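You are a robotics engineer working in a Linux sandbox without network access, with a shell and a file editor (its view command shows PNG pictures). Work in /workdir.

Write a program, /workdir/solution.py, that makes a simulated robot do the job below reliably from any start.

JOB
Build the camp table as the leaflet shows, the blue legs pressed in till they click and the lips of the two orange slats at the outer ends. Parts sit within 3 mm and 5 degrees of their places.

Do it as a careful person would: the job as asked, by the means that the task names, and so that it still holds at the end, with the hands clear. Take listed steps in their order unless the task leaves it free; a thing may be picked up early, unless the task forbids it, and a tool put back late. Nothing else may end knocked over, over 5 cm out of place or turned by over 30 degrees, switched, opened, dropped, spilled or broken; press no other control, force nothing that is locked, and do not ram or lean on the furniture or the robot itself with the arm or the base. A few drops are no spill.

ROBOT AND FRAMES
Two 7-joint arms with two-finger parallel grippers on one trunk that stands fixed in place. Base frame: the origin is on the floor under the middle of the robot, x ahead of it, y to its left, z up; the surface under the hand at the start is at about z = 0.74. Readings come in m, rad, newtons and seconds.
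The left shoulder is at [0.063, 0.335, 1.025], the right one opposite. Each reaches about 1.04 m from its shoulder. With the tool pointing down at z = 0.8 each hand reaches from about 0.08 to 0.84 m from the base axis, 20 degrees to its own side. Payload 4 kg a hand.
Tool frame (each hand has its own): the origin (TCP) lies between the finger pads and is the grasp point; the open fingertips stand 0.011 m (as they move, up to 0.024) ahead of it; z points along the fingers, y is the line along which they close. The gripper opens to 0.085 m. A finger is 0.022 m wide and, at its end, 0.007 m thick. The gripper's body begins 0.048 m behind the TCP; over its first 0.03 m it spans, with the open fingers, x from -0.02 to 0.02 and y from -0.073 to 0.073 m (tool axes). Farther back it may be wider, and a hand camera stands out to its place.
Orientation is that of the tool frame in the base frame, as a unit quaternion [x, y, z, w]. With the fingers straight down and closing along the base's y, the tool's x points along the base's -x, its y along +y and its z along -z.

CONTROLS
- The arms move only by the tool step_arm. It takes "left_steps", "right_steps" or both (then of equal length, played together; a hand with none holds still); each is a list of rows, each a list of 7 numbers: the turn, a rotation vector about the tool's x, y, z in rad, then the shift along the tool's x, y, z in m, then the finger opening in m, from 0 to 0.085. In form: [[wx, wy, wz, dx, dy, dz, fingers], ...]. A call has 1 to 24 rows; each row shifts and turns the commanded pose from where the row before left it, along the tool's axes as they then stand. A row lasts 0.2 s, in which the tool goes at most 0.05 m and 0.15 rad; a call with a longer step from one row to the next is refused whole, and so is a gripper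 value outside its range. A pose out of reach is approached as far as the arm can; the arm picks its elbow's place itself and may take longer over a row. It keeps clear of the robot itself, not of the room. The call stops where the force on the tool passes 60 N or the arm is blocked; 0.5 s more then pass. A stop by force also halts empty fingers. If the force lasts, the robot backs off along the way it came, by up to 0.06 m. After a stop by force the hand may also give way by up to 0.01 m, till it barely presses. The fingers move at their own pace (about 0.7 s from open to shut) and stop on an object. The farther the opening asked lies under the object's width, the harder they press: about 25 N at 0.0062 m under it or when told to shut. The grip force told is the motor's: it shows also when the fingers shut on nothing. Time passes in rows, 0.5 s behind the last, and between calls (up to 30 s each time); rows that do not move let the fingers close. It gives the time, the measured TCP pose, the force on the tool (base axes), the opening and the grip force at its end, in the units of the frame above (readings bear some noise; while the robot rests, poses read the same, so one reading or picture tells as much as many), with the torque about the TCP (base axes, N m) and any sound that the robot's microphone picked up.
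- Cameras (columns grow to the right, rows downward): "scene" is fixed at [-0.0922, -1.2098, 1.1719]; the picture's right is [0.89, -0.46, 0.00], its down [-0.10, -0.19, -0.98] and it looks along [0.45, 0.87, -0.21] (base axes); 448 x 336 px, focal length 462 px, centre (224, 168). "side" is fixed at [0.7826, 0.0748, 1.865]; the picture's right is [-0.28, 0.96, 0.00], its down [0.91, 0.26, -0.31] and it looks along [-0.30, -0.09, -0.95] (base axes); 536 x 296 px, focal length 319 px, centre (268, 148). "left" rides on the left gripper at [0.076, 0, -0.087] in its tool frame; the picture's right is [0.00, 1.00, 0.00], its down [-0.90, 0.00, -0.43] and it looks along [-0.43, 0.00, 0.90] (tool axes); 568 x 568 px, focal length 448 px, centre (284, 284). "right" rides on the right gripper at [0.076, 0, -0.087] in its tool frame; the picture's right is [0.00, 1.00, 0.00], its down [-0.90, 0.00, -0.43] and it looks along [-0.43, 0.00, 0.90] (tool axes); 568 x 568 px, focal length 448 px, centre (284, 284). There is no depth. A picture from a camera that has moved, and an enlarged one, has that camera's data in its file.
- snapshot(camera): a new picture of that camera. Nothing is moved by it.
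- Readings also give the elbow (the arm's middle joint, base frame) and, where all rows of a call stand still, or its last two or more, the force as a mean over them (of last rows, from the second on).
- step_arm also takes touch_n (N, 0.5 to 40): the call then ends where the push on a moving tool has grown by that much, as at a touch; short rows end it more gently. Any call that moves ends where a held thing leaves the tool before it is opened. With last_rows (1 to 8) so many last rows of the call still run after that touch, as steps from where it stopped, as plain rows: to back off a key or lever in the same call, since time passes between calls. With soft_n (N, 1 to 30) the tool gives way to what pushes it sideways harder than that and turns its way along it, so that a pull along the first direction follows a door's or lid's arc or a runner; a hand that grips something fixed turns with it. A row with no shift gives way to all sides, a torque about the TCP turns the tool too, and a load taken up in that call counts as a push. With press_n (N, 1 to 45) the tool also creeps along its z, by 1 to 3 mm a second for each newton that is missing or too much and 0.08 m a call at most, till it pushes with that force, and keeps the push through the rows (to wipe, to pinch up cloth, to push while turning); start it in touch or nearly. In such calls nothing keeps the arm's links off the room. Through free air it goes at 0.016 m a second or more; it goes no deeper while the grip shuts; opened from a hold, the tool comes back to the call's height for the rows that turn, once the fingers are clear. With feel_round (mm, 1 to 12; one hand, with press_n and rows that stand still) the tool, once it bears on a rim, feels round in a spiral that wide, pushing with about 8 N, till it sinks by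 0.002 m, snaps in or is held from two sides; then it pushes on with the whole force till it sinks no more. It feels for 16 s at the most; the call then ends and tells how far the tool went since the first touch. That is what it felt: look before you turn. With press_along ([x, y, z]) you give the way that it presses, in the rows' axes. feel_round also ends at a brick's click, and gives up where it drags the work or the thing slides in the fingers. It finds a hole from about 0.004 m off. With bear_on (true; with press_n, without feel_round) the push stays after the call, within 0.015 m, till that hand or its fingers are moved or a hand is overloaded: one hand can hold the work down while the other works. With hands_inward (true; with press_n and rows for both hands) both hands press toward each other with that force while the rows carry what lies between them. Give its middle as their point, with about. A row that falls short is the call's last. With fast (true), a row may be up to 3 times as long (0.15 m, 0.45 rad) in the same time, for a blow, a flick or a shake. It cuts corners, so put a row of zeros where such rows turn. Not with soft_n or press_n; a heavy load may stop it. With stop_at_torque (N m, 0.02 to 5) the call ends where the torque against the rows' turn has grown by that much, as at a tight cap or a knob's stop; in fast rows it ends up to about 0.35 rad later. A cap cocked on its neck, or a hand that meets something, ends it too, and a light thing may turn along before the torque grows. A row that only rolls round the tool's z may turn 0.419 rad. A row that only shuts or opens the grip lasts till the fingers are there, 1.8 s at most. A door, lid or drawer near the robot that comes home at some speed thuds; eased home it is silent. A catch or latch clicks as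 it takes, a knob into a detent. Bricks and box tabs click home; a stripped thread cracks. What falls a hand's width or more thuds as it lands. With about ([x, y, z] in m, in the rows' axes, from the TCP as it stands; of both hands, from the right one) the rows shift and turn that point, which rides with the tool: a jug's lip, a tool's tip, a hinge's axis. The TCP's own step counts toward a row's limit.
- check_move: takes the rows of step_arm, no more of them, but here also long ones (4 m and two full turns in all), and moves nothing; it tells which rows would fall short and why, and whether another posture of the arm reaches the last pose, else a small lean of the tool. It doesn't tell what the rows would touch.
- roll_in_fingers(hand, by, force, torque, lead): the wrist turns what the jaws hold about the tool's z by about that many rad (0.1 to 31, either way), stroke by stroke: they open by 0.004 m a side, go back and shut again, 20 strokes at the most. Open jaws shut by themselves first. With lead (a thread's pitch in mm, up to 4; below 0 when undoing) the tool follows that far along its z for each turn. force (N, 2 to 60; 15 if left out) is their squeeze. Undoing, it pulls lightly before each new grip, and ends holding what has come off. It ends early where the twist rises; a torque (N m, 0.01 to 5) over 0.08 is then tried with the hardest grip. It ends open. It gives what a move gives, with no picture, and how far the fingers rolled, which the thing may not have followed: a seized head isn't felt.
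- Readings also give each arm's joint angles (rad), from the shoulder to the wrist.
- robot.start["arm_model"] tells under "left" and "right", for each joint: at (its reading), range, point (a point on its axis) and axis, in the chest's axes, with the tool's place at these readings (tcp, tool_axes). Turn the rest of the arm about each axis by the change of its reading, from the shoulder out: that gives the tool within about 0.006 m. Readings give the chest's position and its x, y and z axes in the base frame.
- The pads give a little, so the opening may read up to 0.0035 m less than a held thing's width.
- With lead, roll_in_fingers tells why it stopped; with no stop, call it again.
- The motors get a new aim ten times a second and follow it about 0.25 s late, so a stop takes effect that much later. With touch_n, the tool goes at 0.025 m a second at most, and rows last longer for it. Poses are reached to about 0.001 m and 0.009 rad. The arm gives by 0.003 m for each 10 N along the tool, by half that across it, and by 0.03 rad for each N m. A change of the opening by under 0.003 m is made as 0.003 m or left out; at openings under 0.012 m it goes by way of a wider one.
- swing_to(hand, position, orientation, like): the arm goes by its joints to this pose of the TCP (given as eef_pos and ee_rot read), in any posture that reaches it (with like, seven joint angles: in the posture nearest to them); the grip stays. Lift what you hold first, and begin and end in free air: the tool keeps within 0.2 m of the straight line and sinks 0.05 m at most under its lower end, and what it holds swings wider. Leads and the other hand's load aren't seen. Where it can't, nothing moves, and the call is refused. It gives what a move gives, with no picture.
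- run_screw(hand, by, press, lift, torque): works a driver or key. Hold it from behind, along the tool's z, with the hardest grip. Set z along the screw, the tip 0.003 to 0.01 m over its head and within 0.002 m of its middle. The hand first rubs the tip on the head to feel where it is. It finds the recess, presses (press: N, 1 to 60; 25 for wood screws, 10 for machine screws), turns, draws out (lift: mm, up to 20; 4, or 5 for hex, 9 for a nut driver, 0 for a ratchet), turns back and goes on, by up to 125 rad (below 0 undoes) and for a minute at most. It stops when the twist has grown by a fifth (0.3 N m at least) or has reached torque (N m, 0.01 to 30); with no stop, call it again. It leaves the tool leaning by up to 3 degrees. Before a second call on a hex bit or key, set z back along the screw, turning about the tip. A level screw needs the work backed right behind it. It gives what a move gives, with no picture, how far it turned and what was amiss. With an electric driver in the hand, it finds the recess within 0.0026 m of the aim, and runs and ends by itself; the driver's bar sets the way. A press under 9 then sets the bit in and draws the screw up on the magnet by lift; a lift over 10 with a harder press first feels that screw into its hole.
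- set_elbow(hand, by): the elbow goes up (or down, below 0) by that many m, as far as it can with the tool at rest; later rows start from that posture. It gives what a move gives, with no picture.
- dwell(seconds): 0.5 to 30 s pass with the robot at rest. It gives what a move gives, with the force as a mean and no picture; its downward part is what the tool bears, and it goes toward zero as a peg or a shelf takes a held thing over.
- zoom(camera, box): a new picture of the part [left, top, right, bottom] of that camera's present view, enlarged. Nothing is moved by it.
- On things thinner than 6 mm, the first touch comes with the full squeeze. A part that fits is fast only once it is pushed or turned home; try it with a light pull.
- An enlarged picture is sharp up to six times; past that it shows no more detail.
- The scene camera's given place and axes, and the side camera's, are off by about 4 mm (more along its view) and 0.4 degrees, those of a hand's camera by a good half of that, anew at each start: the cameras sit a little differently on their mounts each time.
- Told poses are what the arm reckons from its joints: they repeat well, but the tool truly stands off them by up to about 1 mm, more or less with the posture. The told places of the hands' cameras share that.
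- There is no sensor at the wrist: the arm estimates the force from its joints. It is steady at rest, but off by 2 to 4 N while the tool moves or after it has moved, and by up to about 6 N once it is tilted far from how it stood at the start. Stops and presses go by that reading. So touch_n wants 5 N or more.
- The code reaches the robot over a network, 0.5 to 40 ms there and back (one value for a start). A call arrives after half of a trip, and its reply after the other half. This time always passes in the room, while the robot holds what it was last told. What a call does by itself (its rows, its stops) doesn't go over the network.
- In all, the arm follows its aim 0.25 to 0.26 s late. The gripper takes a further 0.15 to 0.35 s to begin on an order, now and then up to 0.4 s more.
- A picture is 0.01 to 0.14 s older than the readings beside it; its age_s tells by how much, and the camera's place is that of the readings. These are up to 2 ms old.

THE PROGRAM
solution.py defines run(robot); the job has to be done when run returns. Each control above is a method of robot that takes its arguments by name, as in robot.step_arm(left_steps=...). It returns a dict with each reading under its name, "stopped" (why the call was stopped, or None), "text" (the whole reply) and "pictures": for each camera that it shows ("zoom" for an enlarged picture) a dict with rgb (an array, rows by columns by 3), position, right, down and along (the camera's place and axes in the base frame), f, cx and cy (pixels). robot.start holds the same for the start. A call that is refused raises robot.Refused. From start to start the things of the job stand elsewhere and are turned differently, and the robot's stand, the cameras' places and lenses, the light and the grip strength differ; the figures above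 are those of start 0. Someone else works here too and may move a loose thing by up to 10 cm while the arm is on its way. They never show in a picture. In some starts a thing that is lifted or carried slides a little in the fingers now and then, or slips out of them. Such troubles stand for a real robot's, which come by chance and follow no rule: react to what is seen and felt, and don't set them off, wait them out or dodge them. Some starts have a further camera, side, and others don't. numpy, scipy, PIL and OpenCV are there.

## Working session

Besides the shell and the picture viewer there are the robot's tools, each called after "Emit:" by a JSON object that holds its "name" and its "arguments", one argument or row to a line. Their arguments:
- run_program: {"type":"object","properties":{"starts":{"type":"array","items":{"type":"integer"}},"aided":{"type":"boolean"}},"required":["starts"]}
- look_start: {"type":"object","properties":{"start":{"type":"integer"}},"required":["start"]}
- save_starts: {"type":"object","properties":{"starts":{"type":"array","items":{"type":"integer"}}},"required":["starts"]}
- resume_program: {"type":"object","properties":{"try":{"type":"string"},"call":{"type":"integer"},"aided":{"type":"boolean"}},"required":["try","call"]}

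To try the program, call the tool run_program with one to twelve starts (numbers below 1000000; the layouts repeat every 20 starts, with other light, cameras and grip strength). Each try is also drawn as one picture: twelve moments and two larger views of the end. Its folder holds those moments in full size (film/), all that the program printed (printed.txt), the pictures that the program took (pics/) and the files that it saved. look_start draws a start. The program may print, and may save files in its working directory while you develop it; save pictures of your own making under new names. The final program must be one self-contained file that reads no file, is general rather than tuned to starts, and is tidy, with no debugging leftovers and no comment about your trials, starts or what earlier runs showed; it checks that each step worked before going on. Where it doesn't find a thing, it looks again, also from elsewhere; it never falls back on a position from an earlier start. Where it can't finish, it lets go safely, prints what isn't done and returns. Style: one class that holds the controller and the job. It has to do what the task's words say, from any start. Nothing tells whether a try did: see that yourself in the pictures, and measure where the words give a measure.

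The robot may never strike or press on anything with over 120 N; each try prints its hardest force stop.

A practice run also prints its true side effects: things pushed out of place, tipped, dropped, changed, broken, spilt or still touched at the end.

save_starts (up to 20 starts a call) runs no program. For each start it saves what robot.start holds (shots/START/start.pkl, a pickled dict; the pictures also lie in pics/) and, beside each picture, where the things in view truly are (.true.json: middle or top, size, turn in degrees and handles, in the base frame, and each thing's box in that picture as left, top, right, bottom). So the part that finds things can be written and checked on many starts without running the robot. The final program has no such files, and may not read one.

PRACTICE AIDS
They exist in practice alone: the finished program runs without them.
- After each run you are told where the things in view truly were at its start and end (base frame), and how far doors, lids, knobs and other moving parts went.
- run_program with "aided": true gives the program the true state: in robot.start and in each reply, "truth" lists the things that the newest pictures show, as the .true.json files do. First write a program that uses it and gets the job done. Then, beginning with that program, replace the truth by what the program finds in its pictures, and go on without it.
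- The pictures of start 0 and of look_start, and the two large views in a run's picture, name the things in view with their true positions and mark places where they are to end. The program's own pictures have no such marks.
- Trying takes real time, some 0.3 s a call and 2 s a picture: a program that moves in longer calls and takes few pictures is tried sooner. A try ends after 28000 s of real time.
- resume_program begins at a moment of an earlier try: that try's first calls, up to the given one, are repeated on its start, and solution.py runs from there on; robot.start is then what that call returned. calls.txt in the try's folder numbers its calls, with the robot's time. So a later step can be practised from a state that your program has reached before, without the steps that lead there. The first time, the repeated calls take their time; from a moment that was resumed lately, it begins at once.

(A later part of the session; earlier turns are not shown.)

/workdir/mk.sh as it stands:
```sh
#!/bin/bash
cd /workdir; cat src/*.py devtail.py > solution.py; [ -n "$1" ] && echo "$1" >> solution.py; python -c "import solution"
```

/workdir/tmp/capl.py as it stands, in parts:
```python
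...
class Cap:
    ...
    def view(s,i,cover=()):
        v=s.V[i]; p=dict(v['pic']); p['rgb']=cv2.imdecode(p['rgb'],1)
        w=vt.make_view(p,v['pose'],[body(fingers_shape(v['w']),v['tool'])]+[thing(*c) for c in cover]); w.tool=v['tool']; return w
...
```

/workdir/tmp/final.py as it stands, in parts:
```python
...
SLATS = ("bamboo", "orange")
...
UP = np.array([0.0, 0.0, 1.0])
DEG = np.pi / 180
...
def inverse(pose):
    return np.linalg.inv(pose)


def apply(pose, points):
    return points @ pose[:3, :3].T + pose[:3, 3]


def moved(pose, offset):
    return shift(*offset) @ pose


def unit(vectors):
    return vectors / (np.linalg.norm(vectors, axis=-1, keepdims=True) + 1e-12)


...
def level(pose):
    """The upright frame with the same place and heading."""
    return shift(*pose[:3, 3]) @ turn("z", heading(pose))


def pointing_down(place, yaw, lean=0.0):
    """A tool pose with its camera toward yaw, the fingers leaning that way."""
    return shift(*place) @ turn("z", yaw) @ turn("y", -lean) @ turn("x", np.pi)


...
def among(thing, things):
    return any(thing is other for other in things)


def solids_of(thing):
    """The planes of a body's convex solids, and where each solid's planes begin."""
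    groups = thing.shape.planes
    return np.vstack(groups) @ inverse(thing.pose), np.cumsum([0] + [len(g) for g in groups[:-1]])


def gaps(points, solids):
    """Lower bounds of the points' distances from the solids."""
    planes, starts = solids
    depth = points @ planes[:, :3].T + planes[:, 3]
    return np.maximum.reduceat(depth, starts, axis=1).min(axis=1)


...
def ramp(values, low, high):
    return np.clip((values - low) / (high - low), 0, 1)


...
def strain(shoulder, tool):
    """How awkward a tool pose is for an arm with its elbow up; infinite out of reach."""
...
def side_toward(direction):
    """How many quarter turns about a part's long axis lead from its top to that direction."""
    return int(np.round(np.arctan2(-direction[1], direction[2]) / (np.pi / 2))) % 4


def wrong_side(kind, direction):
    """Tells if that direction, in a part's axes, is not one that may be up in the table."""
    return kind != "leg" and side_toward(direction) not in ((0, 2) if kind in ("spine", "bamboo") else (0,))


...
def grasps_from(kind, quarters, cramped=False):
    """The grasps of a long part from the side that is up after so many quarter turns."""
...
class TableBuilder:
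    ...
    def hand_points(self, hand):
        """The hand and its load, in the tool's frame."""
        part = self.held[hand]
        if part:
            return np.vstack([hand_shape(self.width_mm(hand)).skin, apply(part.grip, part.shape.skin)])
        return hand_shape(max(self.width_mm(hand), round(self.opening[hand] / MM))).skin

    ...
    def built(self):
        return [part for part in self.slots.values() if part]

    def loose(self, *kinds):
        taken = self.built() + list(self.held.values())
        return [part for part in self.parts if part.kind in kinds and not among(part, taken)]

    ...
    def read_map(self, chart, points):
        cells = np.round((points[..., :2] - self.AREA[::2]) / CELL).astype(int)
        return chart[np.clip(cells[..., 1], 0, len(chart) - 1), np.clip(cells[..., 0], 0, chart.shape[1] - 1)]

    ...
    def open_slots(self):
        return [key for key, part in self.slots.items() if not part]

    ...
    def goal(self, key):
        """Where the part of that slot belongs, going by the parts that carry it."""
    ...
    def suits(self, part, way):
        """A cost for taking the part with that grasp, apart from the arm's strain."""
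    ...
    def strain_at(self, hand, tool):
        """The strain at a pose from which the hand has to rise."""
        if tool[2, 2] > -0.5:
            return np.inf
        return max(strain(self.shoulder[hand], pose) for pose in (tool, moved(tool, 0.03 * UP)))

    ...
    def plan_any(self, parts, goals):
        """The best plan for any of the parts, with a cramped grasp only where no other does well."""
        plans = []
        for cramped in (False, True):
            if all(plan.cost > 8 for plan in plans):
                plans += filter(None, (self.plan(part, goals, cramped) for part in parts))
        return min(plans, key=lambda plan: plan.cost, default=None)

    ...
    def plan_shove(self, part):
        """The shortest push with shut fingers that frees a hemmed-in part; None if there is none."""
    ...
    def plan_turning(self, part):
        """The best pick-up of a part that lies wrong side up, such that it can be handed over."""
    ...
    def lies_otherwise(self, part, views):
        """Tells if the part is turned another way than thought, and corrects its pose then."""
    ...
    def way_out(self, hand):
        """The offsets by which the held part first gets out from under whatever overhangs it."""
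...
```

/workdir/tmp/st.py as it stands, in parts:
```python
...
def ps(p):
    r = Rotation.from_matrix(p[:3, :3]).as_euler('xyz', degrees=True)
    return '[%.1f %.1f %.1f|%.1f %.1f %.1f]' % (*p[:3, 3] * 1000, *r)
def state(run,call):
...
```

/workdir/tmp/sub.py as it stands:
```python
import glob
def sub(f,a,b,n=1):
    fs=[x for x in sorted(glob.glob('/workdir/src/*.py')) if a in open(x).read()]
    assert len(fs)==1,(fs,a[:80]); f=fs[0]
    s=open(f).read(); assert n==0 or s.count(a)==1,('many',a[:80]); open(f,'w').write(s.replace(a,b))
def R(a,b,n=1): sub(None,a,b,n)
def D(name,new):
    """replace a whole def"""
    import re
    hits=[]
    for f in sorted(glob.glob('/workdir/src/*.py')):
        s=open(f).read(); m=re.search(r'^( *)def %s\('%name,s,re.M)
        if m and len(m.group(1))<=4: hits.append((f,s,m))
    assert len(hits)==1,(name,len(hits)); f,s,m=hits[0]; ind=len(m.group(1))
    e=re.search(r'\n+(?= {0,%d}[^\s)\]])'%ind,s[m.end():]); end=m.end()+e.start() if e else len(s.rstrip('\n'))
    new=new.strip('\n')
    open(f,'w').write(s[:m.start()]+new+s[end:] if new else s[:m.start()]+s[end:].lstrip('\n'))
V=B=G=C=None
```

```bash
cd /workdir; cat > tmp/e4.py <<'E'
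exec(open('/workdir/tmp/sub.py').read())
R('''            camera_too_low = part.kind != "leg" and tool[2, 0] < -np.sin(37 * DEG)
            cost = np.inf if camera_too_low else self.strain_at(hand, tool)
''','''            cost = self.strain_at(hand, tool)
''')
R('''            frame, spreads = level(part.pose), [(2, 0.4, 0.6, 0.5, 0.4, 0.5), (6, 0.6, 1, 1, 0.6, 1)]
''','''            frame, spreads = level(part.pose), [(2, 0.4, 0.6, 0.5, 0.4, 0.5), (6, 0.6, 1, 1, 0.6, 1)]
        elif abs(view.pose[:3, 2] @ part.pose[:3, 0]) > 0.88:     # seen end-on, its pitch hardly shows
            spreads = [(2, 0.4, 1, 0.5, 1, 0.5)]
''')
R('''            if self.lies_otherwise(part, views) or (shifted and self.suits(part, way) == np.inf):
''','''            if self.lies_otherwise(part, views) or (
                    shifted and self.strain_of(hand, part, way) + self.suits(part, way) == np.inf):
''')
D('strain_at','''    def strain_at(self, hand, tool, flattest=60 * DEG):
        """The strain at a pose from which the hand has to rise."""
        if -tool[2, 2] < np.cos(flattest):
            return np.inf
        return max(strain(self.shoulder[hand], pose) for pose in (tool, moved(tool, 0.03 * UP)))

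    def strain_of(self, hand, part, way):
        """The strain of taking a part with that grasp; a slat may be taken from the side at a pinch."""
        tool = part.pose @ way.approach
        if part.kind in SLATS:
            return self.strain_at(hand, tool, 100 * DEG) + 3 * ramp(tool[2, 2], -0.6, -0.3)
        return self.strain_at(hand, tool)
''')
R('''        options = [(way.cost + self.strain_at(hand, part.pose @ way.approach), hand, way)
''','''        options = [(way.cost + self.strain_of(hand, part, way), hand, way)
''')
R('''    return grasps_from(part.kind, side_toward(part.pose[2]), cramped)
''','''    top = side_toward(part.pose[2])
    sides = [way for quarters in (top - 1, top + 1) for way in grasps_from(part.kind, quarters % 4)]
    return grasps_from(part.kind, top, cramped) + sides * (cramped and part.kind in SLATS)
''')
R('''        """The best pick-up of a part that lies wrong side up, such that it can be handed over."""''',
  '''        """The best pick-up of a part by a wrong side, such that it can be handed over."""''')
R('''                cost += self.suits(part, way)
                handover =''','''                cost += self.suits(part, way) if wrong_side(part.kind, -way.tool[:3, 2]) else np.inf
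                handover =''')
R('''        plan = self.plan_any(parts, [goal])
        if not plan and wrong_side(kind, parts[0].pose[2]):
            plan = self.plan_turning(parts[0])
''','''        plan = self.plan_any(parts, [goal]) or self.plan_turning(parts[0])
''')
R('''        points, high = apply(start, self.hand_points(hand)), 0.15 * UP
''','''        points, high = apply(start, self.hand_points(hand)), 0.15 * UP
        for rail in (thing for thing in things if thing.kind == "rail" and among(thing, self.built())):
            on_pegs = (gaps(points, solids_of(rail)) < 0.003) & (points[:, 2] > rail.pose[2, 3])
            points = points[~on_pegs]
''')
R('''        stays = self.read_map(on_mat, skin.mean(axis=0) + stroke) or (
            not self.read_map(on_mat, skin.mean(axis=0)) and np.linalg.norm(stroke) < 0.03)
''','''        middle = skin.mean(axis=0)
        modest = np.linalg.norm(stroke) < 0.03 or unit(stroke) @ unit(self.mat.pose[:3, 3] - middle) > 0.3
        stays = self.read_map(on_mat, middle + stroke) or (modest and not self.read_map(on_mat, middle))
''')
R('''                poses = [(None, plan.start)] + [(part, moved(plan.end, -back * stroke)) for back in (0, 0.25, 0.5, 0.75)]
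''','''                poses = [(None, plan.start)] + [(part, moved(plan.end, -stroke * i / 4)) for i in range(4)]
''')
E
python tmp/e4.py && ./mk.sh; cd tmp; cat > pl2.py <<'E'
from st import *
import time
b=state('027_start140',600)
print([k for k in b.open_slots()],[(p.kind,ps(p.pose)) for p in b.loose(*b.KIT)])
part=b.loose('bamboo')[0]; t=time.time()
print(b.plan_any([part],[moved(b.goal(('bamboo',-2)),.008*UP)]),time.time()-t)
p=b.plan_turning(part); print(p and (p.hand,p.cost,ps(part.pose@p.way.tool),p.way.opening),time.time()-t)
b.aim[p.hand]=part.pose@p.way.tool; part.grip=inverse(p.way.tool); b.held[p.hand]=part; b.reading[p.hand+'_opening']=.012; print(b.way_out(p.hand))
b=state('027_start186',260)
part=b.loose('skid')[0]; print(ps(part.pose)); t=time.time()
print(b.plan_any([part],[b.goal(('skid',-1))]),b.plan_turning(part),time.time()-t); p=b.plan_shove(part); print(p and (p.hand,ps(p.start),ps(p.end)),time.time()-t)
for lean in (0,-15,-30,-42,42):
    t=pointing_down((0,0,0),0,lean*DEG); print(lean, abs(t[0,:3]@np.array([-.43,0,.9])))
E
python pl2.py
```

```text
[('rail', 1), ('bamboo', 0), ('bamboo', 1), ('bamboo', 2), ('bamboo', -1), ('bamboo', -2), ('orange', 3), ('orange', -3)] [('orange', '[417.2 -327.2 769.7|0.5 -0.1 180.0]'), ('orange', '[417.1 190.7 768.8|0.8 0.2 180.0]'), ('bamboo', '[417.7 -259.7 769.3|-0.1 0.0 0.1]'), ('bamboo', '[417.5 -191.4 769.4|0.2 -0.2 0.2]'), ('bamboo', '[417.0 258.7 768.8|-0.2 0.3 0.2]'), ('bamboo', '[417.1 326.8 768.7|0.1 -0.1 0.1]'), ('bamboo', '[417.0 394.8 768.9|-0.1 -0.1 0.1]'), ('rail', '[561.4 -23.3 764.1|-0.7 0.1 86.1]')]Traceback (most recent call last):
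  File "/workdir/tmp/pl2.py", line 6, in <module>
    print(b.plan_any([part],[moved(b.goal(('bamboo',-2)),.008*UP)]),time.time()-t)
                                   ~~~~~~^^^^^^^^^^^^^^^
  File "sol", line 1584, in goal
AttributeError: 'NoneType' object has no attribute 'pose'
```

```bash
cd /workdir && ls && wc -l src/*.py && cat tmp/pl2.py && cat tmp/st.py
```

```text
dev.py
devdrop.py
devtail.py
dry.py
lg.sh
mk.sh
mkd.sh
mont.py
old
ov.py
pic.py
pics
q.sh
replay.py
runs
shots
solution.py
src
start0
t1.py
t2.py
t3.py
t_base.py
tmp
truth.py
vt.py
   339 src/a_geometry.py
   417 src/b_vision.py
   200 src/c_plan.py
   249 src/d1_moving.py
   123 src/d2_looking.py
   243 src/d3_finding.py
   250 src/d4_places.py
   208 src/d5_handling.py
   264 src/d6_job.py
  2293 total
from st import *
import time
b=state('027_start140',600)
print([k for k in b.open_slots()],[(p.kind,ps(p.pose)) for p in b.loose(*b.KIT)])
part=b.loose('bamboo')[0]; t=time.time()
print(b.plan_any([part],[moved(b.goal(('bamboo',-2)),.008*UP)]),time.time()-t)
p=b.plan_turning(part); print(p and (p.hand,p.cost,ps(part.pose@p.way.tool),p.way.opening),time.time()-t)
b.aim[p.hand]=part.pose@p.way.tool; part.grip=inverse(p.way.tool); b.held[p.hand]=part; b.reading[p.hand+'_opening']=.012; print(b.way_out(p.hand))
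b=state('027_start186',260)
part=b.loose('skid')[0]; print(ps(part.pose)); t=time.time()
print(b.plan_any([part],[b.goal(('skid',-1))]),b.plan_turning(part),time.time()-t); p=b.plan_shove(part); print(p and (p.hand,ps(p.start),ps(p.end)),time.time()-t)
for lean in (0,-15,-30,-42,42):
    t=pointing_down((0,0,0),0,lean*DEG); print(lean, abs(t[0,:3]@np.array([-.43,0,.9])))
"""state(run, call): a TableBuilder with the model as the log has it"""
import sys,os,re,pickle; sys.path.insert(0,"/workdir"); os.environ['NEW']='1'
from vt import *
from PIL import Image
def rundir(x): return sorted(glob.glob('/workdir/runs/*%s*'%x))[-1]
def P(s):
    v=[float(x) for x in s.replace('|',' ').split()]; p=shift(*np.array(v[:3])/1000); p[:3,:3]=Rotation.from_euler('xyz',v[3:],degrees=True).as_matrix(); return p
def ps(p):
    r = Rotation.from_matrix(p[:3, :3]).as_euler('xyz', degrees=True)
    return '[%.1f %.1f %.1f|%.1f %.1f %.1f]' % (*p[:3, 3] * 1000, *r)
def state(run,call):
    d=rundir(run); rec=pickle.load(open(d+'/rec.pkl','rb'))
    b=TableBuilder(SimpleNamespace(start=rec[0][2])); L=[l for l in open(d+'/log.txt') if l.split()[0].isdigit() and int(l.split()[0])<=call]
    rec=[r for r in rec if not isinstance(r[2],str)]
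    b.reading=next(r[2] for r in rec[call::-1] if 'left_opening' in r[2]); b.aim={h:b.tool(h) for h in HANDS}
    lines=[l for l in L if " missing [" in l]; parse=lambda l:[new_part(k,P(s)) for k,s in re.findall(r'(\w+)\[([^\]|]*\|[^\]]*)\]',l)]
    m=re.findall(r'\[([^\]\[|]*\|[^\]]*)\]',[l for l in L if '  mat [' in l][0]); b.mat=body(MAT,P(m[0])); top=b.mat.pose[2,3]; b.table=top-MAT_THICKNESS
    b.fixtures=[body(LEAFLET,P(x)) for x in m[1:]]; b.parts=parse(lines[0])
    for part in b.loose(*SLATS)+list(filter(stands,b.parts)):
        b.fixtures.append(body(CUP if part.kind=='leg' else RACK,shift(*part.pose[:2,3],top)@turn('z',heading(b.mat.pose))))
    b.choose_site(); b.parts=parse(lines[-1]); miss=eval(lines[-1].split('missing')[1])
    sp=[re.search(r'\[([^\]]*)\]',l).group(1) for l in L if re.search(r' fit spine\S* v\d+ ',l) and 'BAD' not in l]
    for key in b.slots:
        if b.missing(key[0])>(key[0] in miss) and all(b.slots[k] for k in parents(key)):
            pose=b.goal(key)
            if key==SPINE: s=P(sp[-1]); pose=shift(*s[:2,3],pose[2,3])@turn('z',heading(pose)+wrap(heading(s)-heading(pose),np.pi))
            b.slots[key]=new_part(key[0],pose); b.parts.append(b.slots[key])
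    return b
def pics(run):
    d=rundir(run); rec=[r for r in pickle.load(open(d+'/rec.pkl','rb')) if not isinstance(r[2],str)]
    fs=sorted([f for f in glob.glob(d+'/pics/*.png') if '/000_' not in f],key=lambda f:int(f.split('/')[-1].split('_')[0]))
    return {n:(f,next(r[2] for r in rec[n::-1] if 'left_opening' in r[2])) for n,f in zip([i for i,r in enumerate(rec) if r[0]=='snapshot'],fs)}
_cal={}
def views(run,a,b=None):
    D=pics(run); out=[]
    if run not in _cal:
        _cal[run]={}
        for h in HANDS:
            Q=[load(f) for f,_ in D.values() if f.endswith(h+'.png')][:5]
            res=fit([body(pads_shape(85.1),np.eye(4))],[make_view(p,MOUNT) for p in Q],(1.6, 1.6, 2.6, 0.25, 0.25, 0.25),MOUNT); _cal[run][h]=inverse(res.motion)@MOUNT,colour_cast(Q)
    for n in (a if b is None else [n for n in D if a<=n<=b]):
        f,r=D[n]; h='left' if f.endswith('left.png') else 'right'; p=load(f); tool=camera_pose(p)@inverse(MOUNT); M,C=_cal[run][h]
        v=make_view(p,tool@M,[body(fingers_shape(round(r[h+'_opening']*1000)),tool)],C); v.tool=tool; v.n=n; out.append(v)
    return out
def show(V,things,size=420,cols=3,at=None,half=130,name='a'):
    ims=[]
    for v in V:
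        im=draw(v,things,scale=2) if things else cv2.resize(v.rgb,None,fx=2,fy=2)
        if at is not None:
            u=np.clip(project(v,np.array([at]))[0][0].astype(int),half,568-half)*2; im=im[u[1]-2*half:u[1]+2*half,u[0]-2*half:u[0]+2*half]
        im=cv2.resize(im,(size,size),interpolation=cv2.INTER_AREA); cv2.putText(im,str(v.n),(4,16),0,.5,(255,255,0)); ims.append(im)
    while len(ims)%cols: ims.append(ims[0]*0)
    Image.fromarray(np.vstack([np.hstack(ims[i:i+cols]) for i in range(0,len(ims),cols)])).save('/workdir/tmp/%s.png'%name)
```

```bash
cd /workdir && cat src/a_geometry.py src/c_plan.py
```

```text
"""Builds the camp table with two arms, guided by the two hand cameras.

Every part is a small 3-D model whose edges are fitted to the pictures. Poses
are 4 x 4 matrices in the base frame; lengths are in metres.
"""
import itertools
from contextlib import suppress
from functools import lru_cache
from types import SimpleNamespace

import cv2
import numpy as np
from scipy import ndimage
from scipy.spatial import ConvexHull
from scipy.spatial.transform import Rotation

HANDS = ("left", "right")
SLATS = ("bamboo", "orange")
SPINE, SKIDS, RAILS = ("spine", 0), [("skid", 1), ("skid", -1)], [("rail", -1), ("rail", 1)]
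UP = np.array([0.0, 0.0, 1.0])
DEG = np.pi / 180
MM = 0.001

# Measures of the kit.
SKID_AT = 0.105          # skid from the spine's middle
SOCKET_AT = 0.070        # socket from the skid's middle
PEG_PITCH = 0.042
PIN_AT = 0.086           # a leg's pin over its foot
PIN_WIDTH = 0.010
LEG_FOOT = -0.008        # a clicked leg's foot over the skid's axis
RAIL_OVER_FOOT = 0.089   # a seated rail's axis over the leg's foot
SLAT_OVER_RAIL = 0.015
MAT_THICKNESS = 0.015
RACK_HEIGHT = 0.008      # a stored slat's underside over the mat
CUP_HEIGHT = 0.010       # a stored leg's foot over the mat

# How far off its place a part is lined up, and the two strokes that bring it in.
STROKES = {"skid": (0.028, 0.013, 0.017), "leg": (0.026, 0.012, 0.014),
           "rail": (0.023, 0.013, 0.010), "slat": (0.018, 0.0102, 0.0)}
# How far off (mm) and askew (degrees) a part may look while it can only be in its place.
SLACK = {"spine": ((12, 12, 3.5), 6), "skid": ((4, 24, 3.5), 6), "leg": ((5, 5, 4.5), 4),
         "rail": ((5, 5, 3.5), 2.5), "slat": ((5, 5, 3.5), 3)}


# ---------------------------------------------------------------- poses

def first(items):
    return items[0]


def shift(x=0.0, y=0.0, z=0.0):
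    pose = np.eye(4)
    pose[:3, 3] = x, y, z
    return pose


def turn(axis, angle):
    pose = np.eye(4)
    pose[:3, :3] = Rotation.from_euler(axis, angle).as_matrix()
    return pose


def nudge(delta):
    """The pose of a shift and a rotation vector."""
    pose = shift(*delta[:3])
    pose[:3, :3] = Rotation.from_rotvec(delta[3:]).as_matrix()
    return pose


def inverse(pose):
    return np.linalg.inv(pose)


def apply(pose, points):
    return points @ pose[:3, :3].T + pose[:3, 3]


def moved(pose, offset):
    return shift(*offset) @ pose


def unit(vectors):
    return vectors / (np.linalg.norm(vectors, axis=-1, keepdims=True) + 1e-12)


def wrap(angle, period=2 * np.pi):
    return (angle + period / 2) % period - period / 2


def heading(pose):
    return np.arctan2(pose[1, 0], pose[0, 0])


def distance(a, b):
    return np.linalg.norm(a[:3, 3] - b[:3, 3])


def angle_between(a, b):
    return Rotation.from_matrix(a[:3, :3].T @ b[:3, :3]).magnitude()


def level(pose):
    """The upright frame with the same place and heading."""
    return shift(*pose[:3, 3]) @ turn("z", heading(pose))


def pointing_down(place, yaw, lean=0.0):
    """A tool pose with its camera toward yaw, the fingers leaning that way."""
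    return shift(*place) @ turn("z", yaw) @ turn("y", -lean) @ turn("x", np.pi)


# ---------------------------------------------------------------- shapes

def block(x, y, z, paint="plain"):
    """A box, from its (low, high) ranges or half sizes."""
    spans = [np.sort(s) if np.ndim(s) else (-s, s) for s in (x, y, z)]
    corners = np.array(list(itertools.product(*spans))) * MM
    edges = [(a, b) for a, b in itertools.combinations(corners, 2) if np.sum(a != b) == 1]
    return SimpleNamespace(corners=corners, edges=edges, rings=[], cones=[], paint=paint)


def post(x, z, radii, paint="plain"):
    """An upright cylinder or cone."""
    rings = [np.array([x, height, radius]) * MM for height, radius in zip(z, radii)]
    corners = np.vstack([ring_points(ring, 12)[0] for ring in rings])
    return SimpleNamespace(corners=corners, edges=[], rings=rings, cones=[rings], paint=paint)


def hull(corners, edges=()):
    corners = np.array(corners, float) * MM
    return SimpleNamespace(corners=corners, edges=[corners[list(e)] for e in edges],
                           rings=[], cones=[], paint="plain")


def ring_points(ring, count):
    x, z, radius = ring
    a = (np.arange(count) + 0.5) * 2 * np.pi / count
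    zero = np.zeros(count)
    return (np.c_[x + radius * np.cos(a), radius * np.sin(a), zero + z],
            np.c_[-np.sin(a), np.cos(a), zero])


def line_points(a, b, spacing=1.5 * MM, most=40):
    count = int(np.clip(np.linalg.norm(b - a) / spacing, 3, most))
    along = (np.arange(count)[:, None] + 0.5) / count
    return a + along * (b - a), np.tile(unit(b - a), (count, 1))


def skin_points(surface, spacing):
    """Points spread over a convex hull's triangles."""
    points = []
    for a, b, c in surface.points[surface.simplices]:
        n = int(max(np.linalg.norm(d) for d in (a - b, b - c, c - a)) / spacing) + 1
        points += [(i * a + j * b + (n - i - j) * c) / n
                   for i in range(n + 1) for j in range(n + 1 - i)]
    points = np.array(points)
    return points[np.unique(np.round(points / (0.6 * spacing)), axis=0, return_index=True)[1]]


def make_shape(solids, rims=(), lines=(), spacing=5 * MM):
    """Joins convex solids, the rims of round holes and further lines into a model."""
    hulls = [ConvexHull(s.corners) for s in solids]
    rings = [r for s in solids for r in s.rings] + [np.array(r) * MM for r in rims]
    edges = [e for s in solids for e in s.edges] + [np.array(e) * MM for e in lines]
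    samples = [line_points(a, b) for a, b in edges]
    samples += [ring_points(r, int(np.clip(r[2] / (0.25 * MM), 10, 32))) for r in rings]
    samples = samples or [(np.zeros((0, 3)), np.zeros((0, 3)))]
    skins = [skin_points(h, spacing) for h in hulls]
    corners = np.vstack([s.corners for s in solids])
    return SimpleNamespace(
        planes=[np.unique(np.round(h.equations, 6), axis=0) for h in hulls],
        points=np.vstack([p for p, _ in samples]), tangents=np.vstack([t for _, t in samples]),
        cones=[c for s in solids for c in s.cones], corners=corners,
        solids=[s.corners for s in solids],
        skin=np.vstack(skins + [corners]), radius=np.linalg.norm(corners, axis=1).max(),
        paint=np.concatenate([[s.paint] * len(k) for s, k in zip(solids, skins)]))


def spine_shape():
    solids = [block(24.6, 21.6, 11.6)]
    for side in (-1, 1):
        solids += [block((side * 24.6, side * 94), 8.8, 8.8),
                   block((side * 94, side * 114.5), 6, 6)]
    return make_shape(solids)


def skid_shape():
    solids, rims, mouth = [block(14, 11, 12)], [], []
    for side in (-1, 1):
        solids += [block((side * 14, side * 62), 8.8, (-11.8, 9.8)),
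                   post(side * 70, (-12, 12), (12, 12))]
        rims.append((side * 70, 12, 8.5))
        square = [(x, side * 11, z) for x, z in ((-7.5, -7.5), (7.5, -7.5), (7.5, 7.5), (-7.5, 7.5))]
        mouth += [(square[i - 1], square[i]) for i in range(4)]
    return make_shape(solids, rims, mouth)


def leg_shape():
    return make_shape([post(0, (0, 74), (7, 7), "blue"), post(0, (74, 80), (7.5, 7.5)),
                       post(0, (80, 92), (5, 5)), post(0, (92, 97), (5, 2.8))])


def rail_shape():
    solids = [block(146, 9, 9)]
    for x in range(-126, 127, 42):
        solids += [post(x, (9, 16.5), (4.1, 4.1)), post(x, (16.5, 21), (4.1, 2.2))]
    return make_shape(solids, [(x, z, 5.4) for x in (-105, 105) for z in (-9, 9)])


def slat_shape(lip):
    solids = [block(95, 19, 6, "warm")] + [block(95, (14, 19), (6, 15), "warm")] * lip
    return make_shape(solids, [(x, z, 4.6) for x in (-70, 70) for z in (-6, 6)])


def fingertip(opening):
    """How far the fingertips stand ahead of the TCP."""
    return np.sqrt(0.05715 ** 2 - (opening / 2 - 0.0049) ** 2) - 0.0327


def pads(opening_mm):
    """The two pads with their rounded ends, and those of their edges that show well."""
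    h, t = opening_mm / 2, fingertip(opening_mm * MM) / MM
    w, r, rear, end = 10.9, 4.9, t - 37.5, t - 0.2
    corner = [(w - r + r * np.cos(a), end - r + r * np.sin(a)) for a in (0, 0.6, 1.1, np.pi / 2)]
    section = [(side * x, z) for side in (-1, 1) for x, z in [(w, rear)] + corner]
    solids, lines = [], []
    for side in (-1, 1):
        face, rubber, back = side * h, side * (h + 1.5), side * (h + 6.6)
        solids.append(hull([(x, y, z) for x, z in section for y in (face, back)]))
        lines += [((x, y, rear), (x, y, end - r))
                  for x, y in ((-w, face), (w, face), (w, rubber), (w, back))]
        lines += [((r - w, face, end), (w - r, face, end)), ((-w, face, rear), (w, face, rear))]
        lines += [((x, face, z), (x, back, z)) for x, z in ((w, rear), corner[1])]
    return solids, lines


def fingers(opening_mm):
    h, t = opening_mm / 2, fingertip(opening_mm * MM) / MM
    sections = [(11, [(h + 6, t - 4), (h + 13.2, t - 7), (h + 13.2, t - 24), (h + 6, t - 24)]),
                (11, [(h + 6, t - 24), (h + 13.2, t - 24), (h + 20, t - 40), (h + 6, t - 40)]),
                (14, [(h, t - 37), (h + 19, t - 32), (h + 30, t - 47), (h + 2, t - 66)]),
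                (20, [(h + 1, t - 52), (h + 26, t - 42), (62 + h / 4, -70), (62 + h / 4, -97),
                      (min(h + 1, 20), -97)])]
    return pads(opening_mm)[0] + [
        hull([(x, side * y, z) for x in (-half_width, half_width) for y, z in section])
        for side in (-1, 1) for half_width, section in sections]


def pads_shape(opening_mm):
    solids, lines = pads(opening_mm)
    return make_shape(solids, lines=lines)


@lru_cache(maxsize=None)
def fingers_shape(opening_mm):
    return make_shape(fingers(opening_mm), spacing=50 * MM)


@lru_cache(maxsize=None)
def hand_shape(opening_mm):
    """The gripper with its camera and wrist, in the tool's frame."""
    return make_shape(fingers(opening_mm) + [
        block(20, 40, (-100, -48)), block((-55, 40), 38, (-125, -85)),
        block((40, 98), 14, (-122, -85)), block((-40, 78), 46, (-180, -125)),
        block(44, 44, (-310, -180))], spacing=7 * MM)


SHAPES = {"spine": spine_shape(), "skid": skid_shape(), "leg": leg_shape(), "rail": rail_shape(),
          "bamboo": slat_shape(lip=False), "orange": slat_shape(lip=True)}
LEG_TOP = make_shape([post(0, (72, 97), (9, 7))], spacing=40 * MM)
MOUTHS = make_shape([hull(block(82, 12, 12).corners / MM)], [(-70, 12, 8.5), (70, 12, 8.5)], spacing=40 * MM)
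LEAFLET = make_shape(
    [hull([(x, y, z) for y in (-210, 210) for x, z in ((0, 4), (150, 266), (192, 0))],
          [(0, 1), (3, 4), (0, 3), (1, 4)])], spacing=40 * MM)
MAT = make_shape([block(165, 440, (-MAT_THICKNESS / MM, 0))], spacing=1)
RACK = make_shape([block(53, 24, (0, 8))], spacing=40 * MM)
CUP = make_shape([block(28, 22, (0, 10)), post(0, (10, 28), (12, 12))], spacing=40 * MM)
SITE = make_shape([block(148, 82, (-12, 125))], spacing=20 * MM)


def body(shape, pose):
    return SimpleNamespace(shape=shape, pose=pose)


def new_part(kind, pose):
    return SimpleNamespace(kind=kind, shape=SHAPES[kind], pose=pose, pressed=False)


def skin_of(thing):
    return apply(thing.pose, thing.shape.skin)


def stands(part):
    return part.kind == "leg" and part.pose[2, 2] > 0.8


def among(thing, things):
    return any(thing is other for other in things)


def solids_of(thing):
    """The planes of a body's convex solids, and where each solid's planes begin."""
    groups = thing.shape.planes
    return np.vstack(groups) @ inverse(thing.pose), np.cumsum([0] + [len(g) for g in groups[:-1]])


def gaps(points, solids):
    """Lower bounds of the points' distances from the solids."""
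    planes, starts = solids
    depth = points @ planes[:, :3].T + planes[:, 3]
    return np.maximum.reduceat(depth, starts, axis=1).min(axis=1)


def clearance(points, things, beyond=0.04):
    """How far the points stay from the things, told up to a limit."""
    least = beyond
    for thing in things:
        near, corners = points, apply(thing.pose, thing.shape.corners)
        for axis in (2, 1, 0):
            along, span = near[:, axis], corners[:, axis]
            near = near[(along > span.min() - least) & (along < span.max() + least)]
        if len(near):
            least = min(least, gaps(near, solids_of(thing)).min())
        if least <= 0:
            break
    return least


def hidden(points, eye, solids):
    """Which points the solids hide from the eye."""
    planes, starts = solids
    here = points @ planes[:, :3].T + planes[:, 3] + 0.3 * MM
    there = planes[:, :3] @ eye + planes[:, 3] + 0.3 * MM
    cross = here / (here - there + 1e-12)
    enter = np.where(here > 0, np.where(there > 0, 2.0, cross), 0.0)
    leave = np.where((here <= 0) & (there > 0), cross, 1.0)
    return (np.maximum.reduceat(enter, starts, axis=1)
            < np.minimum.reduceat(leave, starts, axis=1)).any(axis=1)


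# ---------------------------------------------------------------- reach and grasps

UPPER_ARM, FOREARM, WRIST_TO_TCP = 0.421, 0.314, 0.3095
NEAREST, FARTHEST = 0.262, 0.722     # from shoulder to wrist
HALF_TURN = turn("z", np.pi)
QUARTER_ROLLS = [turn("x", quarters * np.pi / 2) for quarters in (1, 2, 3)]
# The turns of a part that are easily taken for one another.
RIVALS = {"orange": [HALF_TURN], "spine": QUARTER_ROLLS[:1], "skid": QUARTER_ROLLS[::2], "rail": QUARTER_ROLLS}


def wrist(tool):
    return tool[:3, 3] - WRIST_TO_TCP * tool[:3, 2]


def strain(shoulder, tool):
    """How awkward a tool pose is for an arm with its elbow up; infinite out of reach."""
    to_wrist = wrist(tool) - shoulder
    span, off_trunk = np.linalg.norm(to_wrist), np.hypot(*wrist(tool)[:2])
    if not NEAREST <= span <= FARTHEST + 0.006 or to_wrist[0] < 0.1 or off_trunk < 0.23:
        return np.inf
    out = to_wrist / span
    ahead = (span ** 2 + FOREARM ** 2 - UPPER_ARM ** 2) / (2 * span * FOREARM)
    forearm = ahead * out - np.sqrt(1 - ahead ** 2) * unit(UP - out[2] * out)
    bend = np.arccos(forearm @ tool[:3, 2])
    roll = abs(np.arctan2(forearm @ tool[:3, 1], forearm @ tool[:3, 0]))
    if not 0.25 < bend < 1.95 or roll > 2.98:
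        return np.inf
    return (0.2 * roll + 3 * ramp(roll, 2.4, 3.0) + 2 * ramp(span, 0.68, 0.73)
            + 2 * ramp(span, 0.29, 0.25) + 2 * ramp(bend, 0.5, 0.25) + ramp(bend, 1.75, 1.95)
            + 2 * ramp(off_trunk, 0.29, 0.23))


def within_reach(shoulder, tool):
    """The pose, shifted level toward or away from the shoulder as far as the arm needs."""
    to_wrist = wrist(tool) - shoulder
    flat = np.hypot(*to_wrist[:2])
    limits = np.sqrt(np.maximum(np.array([NEAREST + 0.01, FARTHEST]) ** 2 - to_wrist[2] ** 2, 0.02))
    return moved(tool, (*(to_wrist[:2] * (np.clip(flat, *limits) / flat - 1)), 0))


def between(shoulder, start, goal, step, turn_step=0.13):
    """Poses from start to goal; the hand turns the way that keeps the wrist off its stop."""
    def split(tool):
        axis = np.cross(tool[:3, 2], UP)
        swing = unit(axis) * np.arctan2(np.linalg.norm(axis), -tool[2, 2])
        upright = nudge([0, 0, 0, *-swing]) @ tool
        bearing = np.arctan2(*(wrist(tool) - shoulder)[1::-1])
        return np.r_[tool[:3, 3], swing, bearing + wrap(heading(upright) - bearing)]

    a, b = split(start), split(goal)
    if angle_between(start, goal) < 0.3:
        b[6] = a[6] + wrap(b[6] - a[6])
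    change = b - a
    count = int(max(np.linalg.norm(change[:3]) / step,
                    (np.linalg.norm(change[3:6]) + abs(change[6])) / turn_step)) + 1
    poses = []
    for c in a + change * np.arange(1, count + 1)[:, None] / count:
        poses.append(shift(*c[:3]) @ nudge([0, 0, 0, *c[3:6]]) @ pointing_down((0, 0, 0), c[6]))
    return poses


def grasp(tool, width, cost, spare=0.020, askew=np.eye(4)):
    """A way to hold a part, in the part's frame.

    The hand comes to the approach pose with that opening; a part met askew
    rolls square to the pads as they shut, and the tool pose is how it is then held.
    """
    return SimpleNamespace(tool=tool, approach=askew @ tool, width=width, opening=width + spare, cost=cost)


def bar_grasps(frame, places, leans, rolls=(0,), spares=(20, 8)):
    """Grasps across a bar along the frame's x; places are (x, width, depth under the axis, cost)."""
    found = []
    for (x, width, depth, cost), lean, yaw in itertools.product(places, leans, (0, np.pi)):
        tip, angle = fingertip(width * MM), lean * DEG
        lowest = (tip - 5.1 * MM) * np.cos(angle) + 6 * MM * abs(np.sin(angle)) + 4.9 * MM
        tool = pointing_down((-(tip - 8 * MM) * np.sin(angle), 0, lowest - depth * MM), 0, angle)
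        tool = frame @ shift(x * MM) @ turn("z", yaw) @ tool
        found += [grasp(tool, width * MM, cost + abs(lean) / 25 + abs(roll) / 5 + 16 / spare - 0.8,
                        spare * MM, frame @ turn("x", roll * DEG) @ inverse(frame))
                  for roll in rolls for spare in spares]
    return found


def side_toward(direction):
    """How many quarter turns about a part's long axis lead from its top to that direction."""
    return int(np.round(np.arctan2(-direction[1], direction[2]) / (np.pi / 2))) % 4


def wrong_side(kind, direction):
    """Tells if that direction, in a part's axes, is not one that may be up in the table."""
    return kind != "leg" and side_toward(direction) not in ((0, 2) if kind in ("spine", "bamboo") else (0,))


@lru_cache(maxsize=None)
def grasps_from(kind, quarters, cramped=False):
    """The grasps of a long part from the side that is up after so many quarter turns."""
    frame, sideways = turn("x", quarters * np.pi / 2), quarters % 2
    leans = (0, -15, 15, -30, 30, 42) + (-42,) * cramped
    if kind == "spine":
        places = [(0, 24 if sideways else 44, 8, 0)] + [(x, 18, 7, 1.5) for x in (-60, -42, 42, 60)]
    elif kind == "skid":
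        places = [(x, 22 if sideways else 18, 8, abs(x) / 40) for x in (-39, -32, 32, 39)]
    elif kind == "rail":
        places = [(x, 18, 6.5, (x / 50) ** 2) for x in range(-84, 85, 21) if x % 42 or not sideways]
    elif kind == "orange" and quarters == 3:
        places, frame = [(x, 21, -6, abs(x) / 40) for x in (-40, 0, 40)], shift(z=0.0045) @ frame
    elif sideways:
        places = [(x, 12, 0, abs(x) / 40) for x in (-40, 0, 40)]
    else:
        places, leans = [(x, 38, 1, abs(x) / 20) for x in (-40, -20, 0, 20, 40)], (0, -12, 12)
    if not cramped:
        return bar_grasps(frame, places, leans)
    if kind not in SLATS:
        places += [(x, width, depth - less, cost + less / 2) for x, width, depth, cost in places for less in (9, 11.5)
                   if depth - less > -4]
    rolls = (0, -5, 5) if kind in SLATS and not sideways else (0, -5, 5, -11, 11)
    return bar_grasps(frame, places, leans, rolls, (20, 8, 4.5)) + peg_grasps(quarters) * (kind == "rail")


def peg_grasps(quarters):
    """Grasps of a rail by two of its pegs, which need no room beside its bar."""
    places = {0: [(0, 50, -11.5, 3)], 2: []}.get(quarters, [(21.5 + out, 50, 6, 3 + 0.7 * out) for out in (0, 1.5, 3)])
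    across = turn("x", quarters * np.pi / 2) @ turn("z", np.pi / 2 if quarters == 1 else -np.pi / 2)
    return [way for x in (-63, -21, 21, 63)
            for way in bar_grasps(shift(x * MM) @ across, [(*p[:3], p[3] + abs(x) / 40) for p in places],
                                  (0, -8, 8, -15, 15, -22, 22), spares=(20,))]


@lru_cache(maxsize=None)
def leg_grasps(standing, cramped):
    if standing:
        return [grasp(pointing_down((0, 0, 0.059), yaw * DEG, lean * DEG), 0.014, abs(lean) / 15)
                for yaw in range(0, 360, 30) for lean in (0, -12, 12, -24, 24, 36)]
    frame, spares = turn("y", -np.pi / 2), (20, 8, 4.5)
    places = [(x, 14, depth, abs(x - 40) / 20 + (4.5 - depth) / 2)
              for x in ((3, 15, 30, 45, 60, 72) if cramped else (10, 25, 40, 55)) for depth in (4.5, 2)]
    if cramped:
        return bar_grasps(frame, places, (0, -20, 20, -40, 40), (0, -18, 18, -36, 36), spares[1:])
    steep = bar_grasps(frame, [(55, 14, 4.5, 0), (45, 14, 4.5, 0.5)], (-55, -45, -37, 37, 45, 55), spares=spares)
    return [g for g in steep if g.tool[2, 2] < 0] + bar_grasps(frame, places, (0, -20, 20), spares=spares)


def grasps_of(part, cramped=False):
    if part.kind == "leg":
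        return leg_grasps(stands(part), cramped)
    top = side_toward(part.pose[2])
    sides = [way for quarters in (top - 1, top + 1) for way in grasps_from(part.kind, quarters % 4)]
    return grasps_from(part.kind, top, cramped) + sides * (cramped and part.kind in SLATS)


def alike(kind):
    """The turns of a part that leave it looking the same."""
    if kind == "leg":
        return [turn("z", yaw * DEG) for yaw in range(0, 360, 30)]
    if kind == "orange":
        return [np.eye(4)]
    rolls = (0, np.pi) if kind in ("spine", "bamboo") else (0,)
    return [turn("x", roll) @ flip for roll in rolls for flip in (np.eye(4), HALF_TURN)]


def ways_to_lie(kind):
    """A part's turns in which it can lie along x."""
    if kind == "leg":
        return [flip @ shift(-0.037) @ turn("y", np.pi / 2) for flip in (np.eye(4), HALF_TURN)]
    rolls = {"spine": (0, 1), "bamboo": (0, 1), "skid": (0, 1, 3)}.get(kind, (0, 1, 2, 3))
    flips = (np.eye(4), HALF_TURN) if kind == "orange" else (np.eye(4),)
    return [flip @ turn("x", roll * np.pi / 2) for roll in rolls for flip in flips]


def spanning(a, b):
    """The upright frame midway between two points, its x from a to b."""
    return shift(*(a + b) / 2) @ turn("z", np.arctan2(*(b - a)[1::-1]))


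def long_axis(kind, pose):
    return pose[:3, 2 if kind == "leg" else 0]


def misfit(kind, pose, goal):
    """A part's shift from its goal in the goal's axes, and its turn from it."""
    offset = (inverse(goal) @ pose)[:3, 3]
    if kind == "leg":
        return offset, np.arccos(min(1.0, pose[:3, 2] @ goal[:3, 2]))
    return offset, min(angle_between(pose @ same, goal) for same in alike(kind))


def parents(key):
    """The slots whose parts carry the part of this slot."""
    kind, index = key
    if kind == "spine":
        return []
    if kind == "skid":
        return [("spine", 0)]
    if kind == "leg":
        return [("skid", index[0])]
    if kind == "rail":
        return [("leg", (side, index)) for side in (-1, 1)]
    return [("rail", -1), ("rail", 1)]
```

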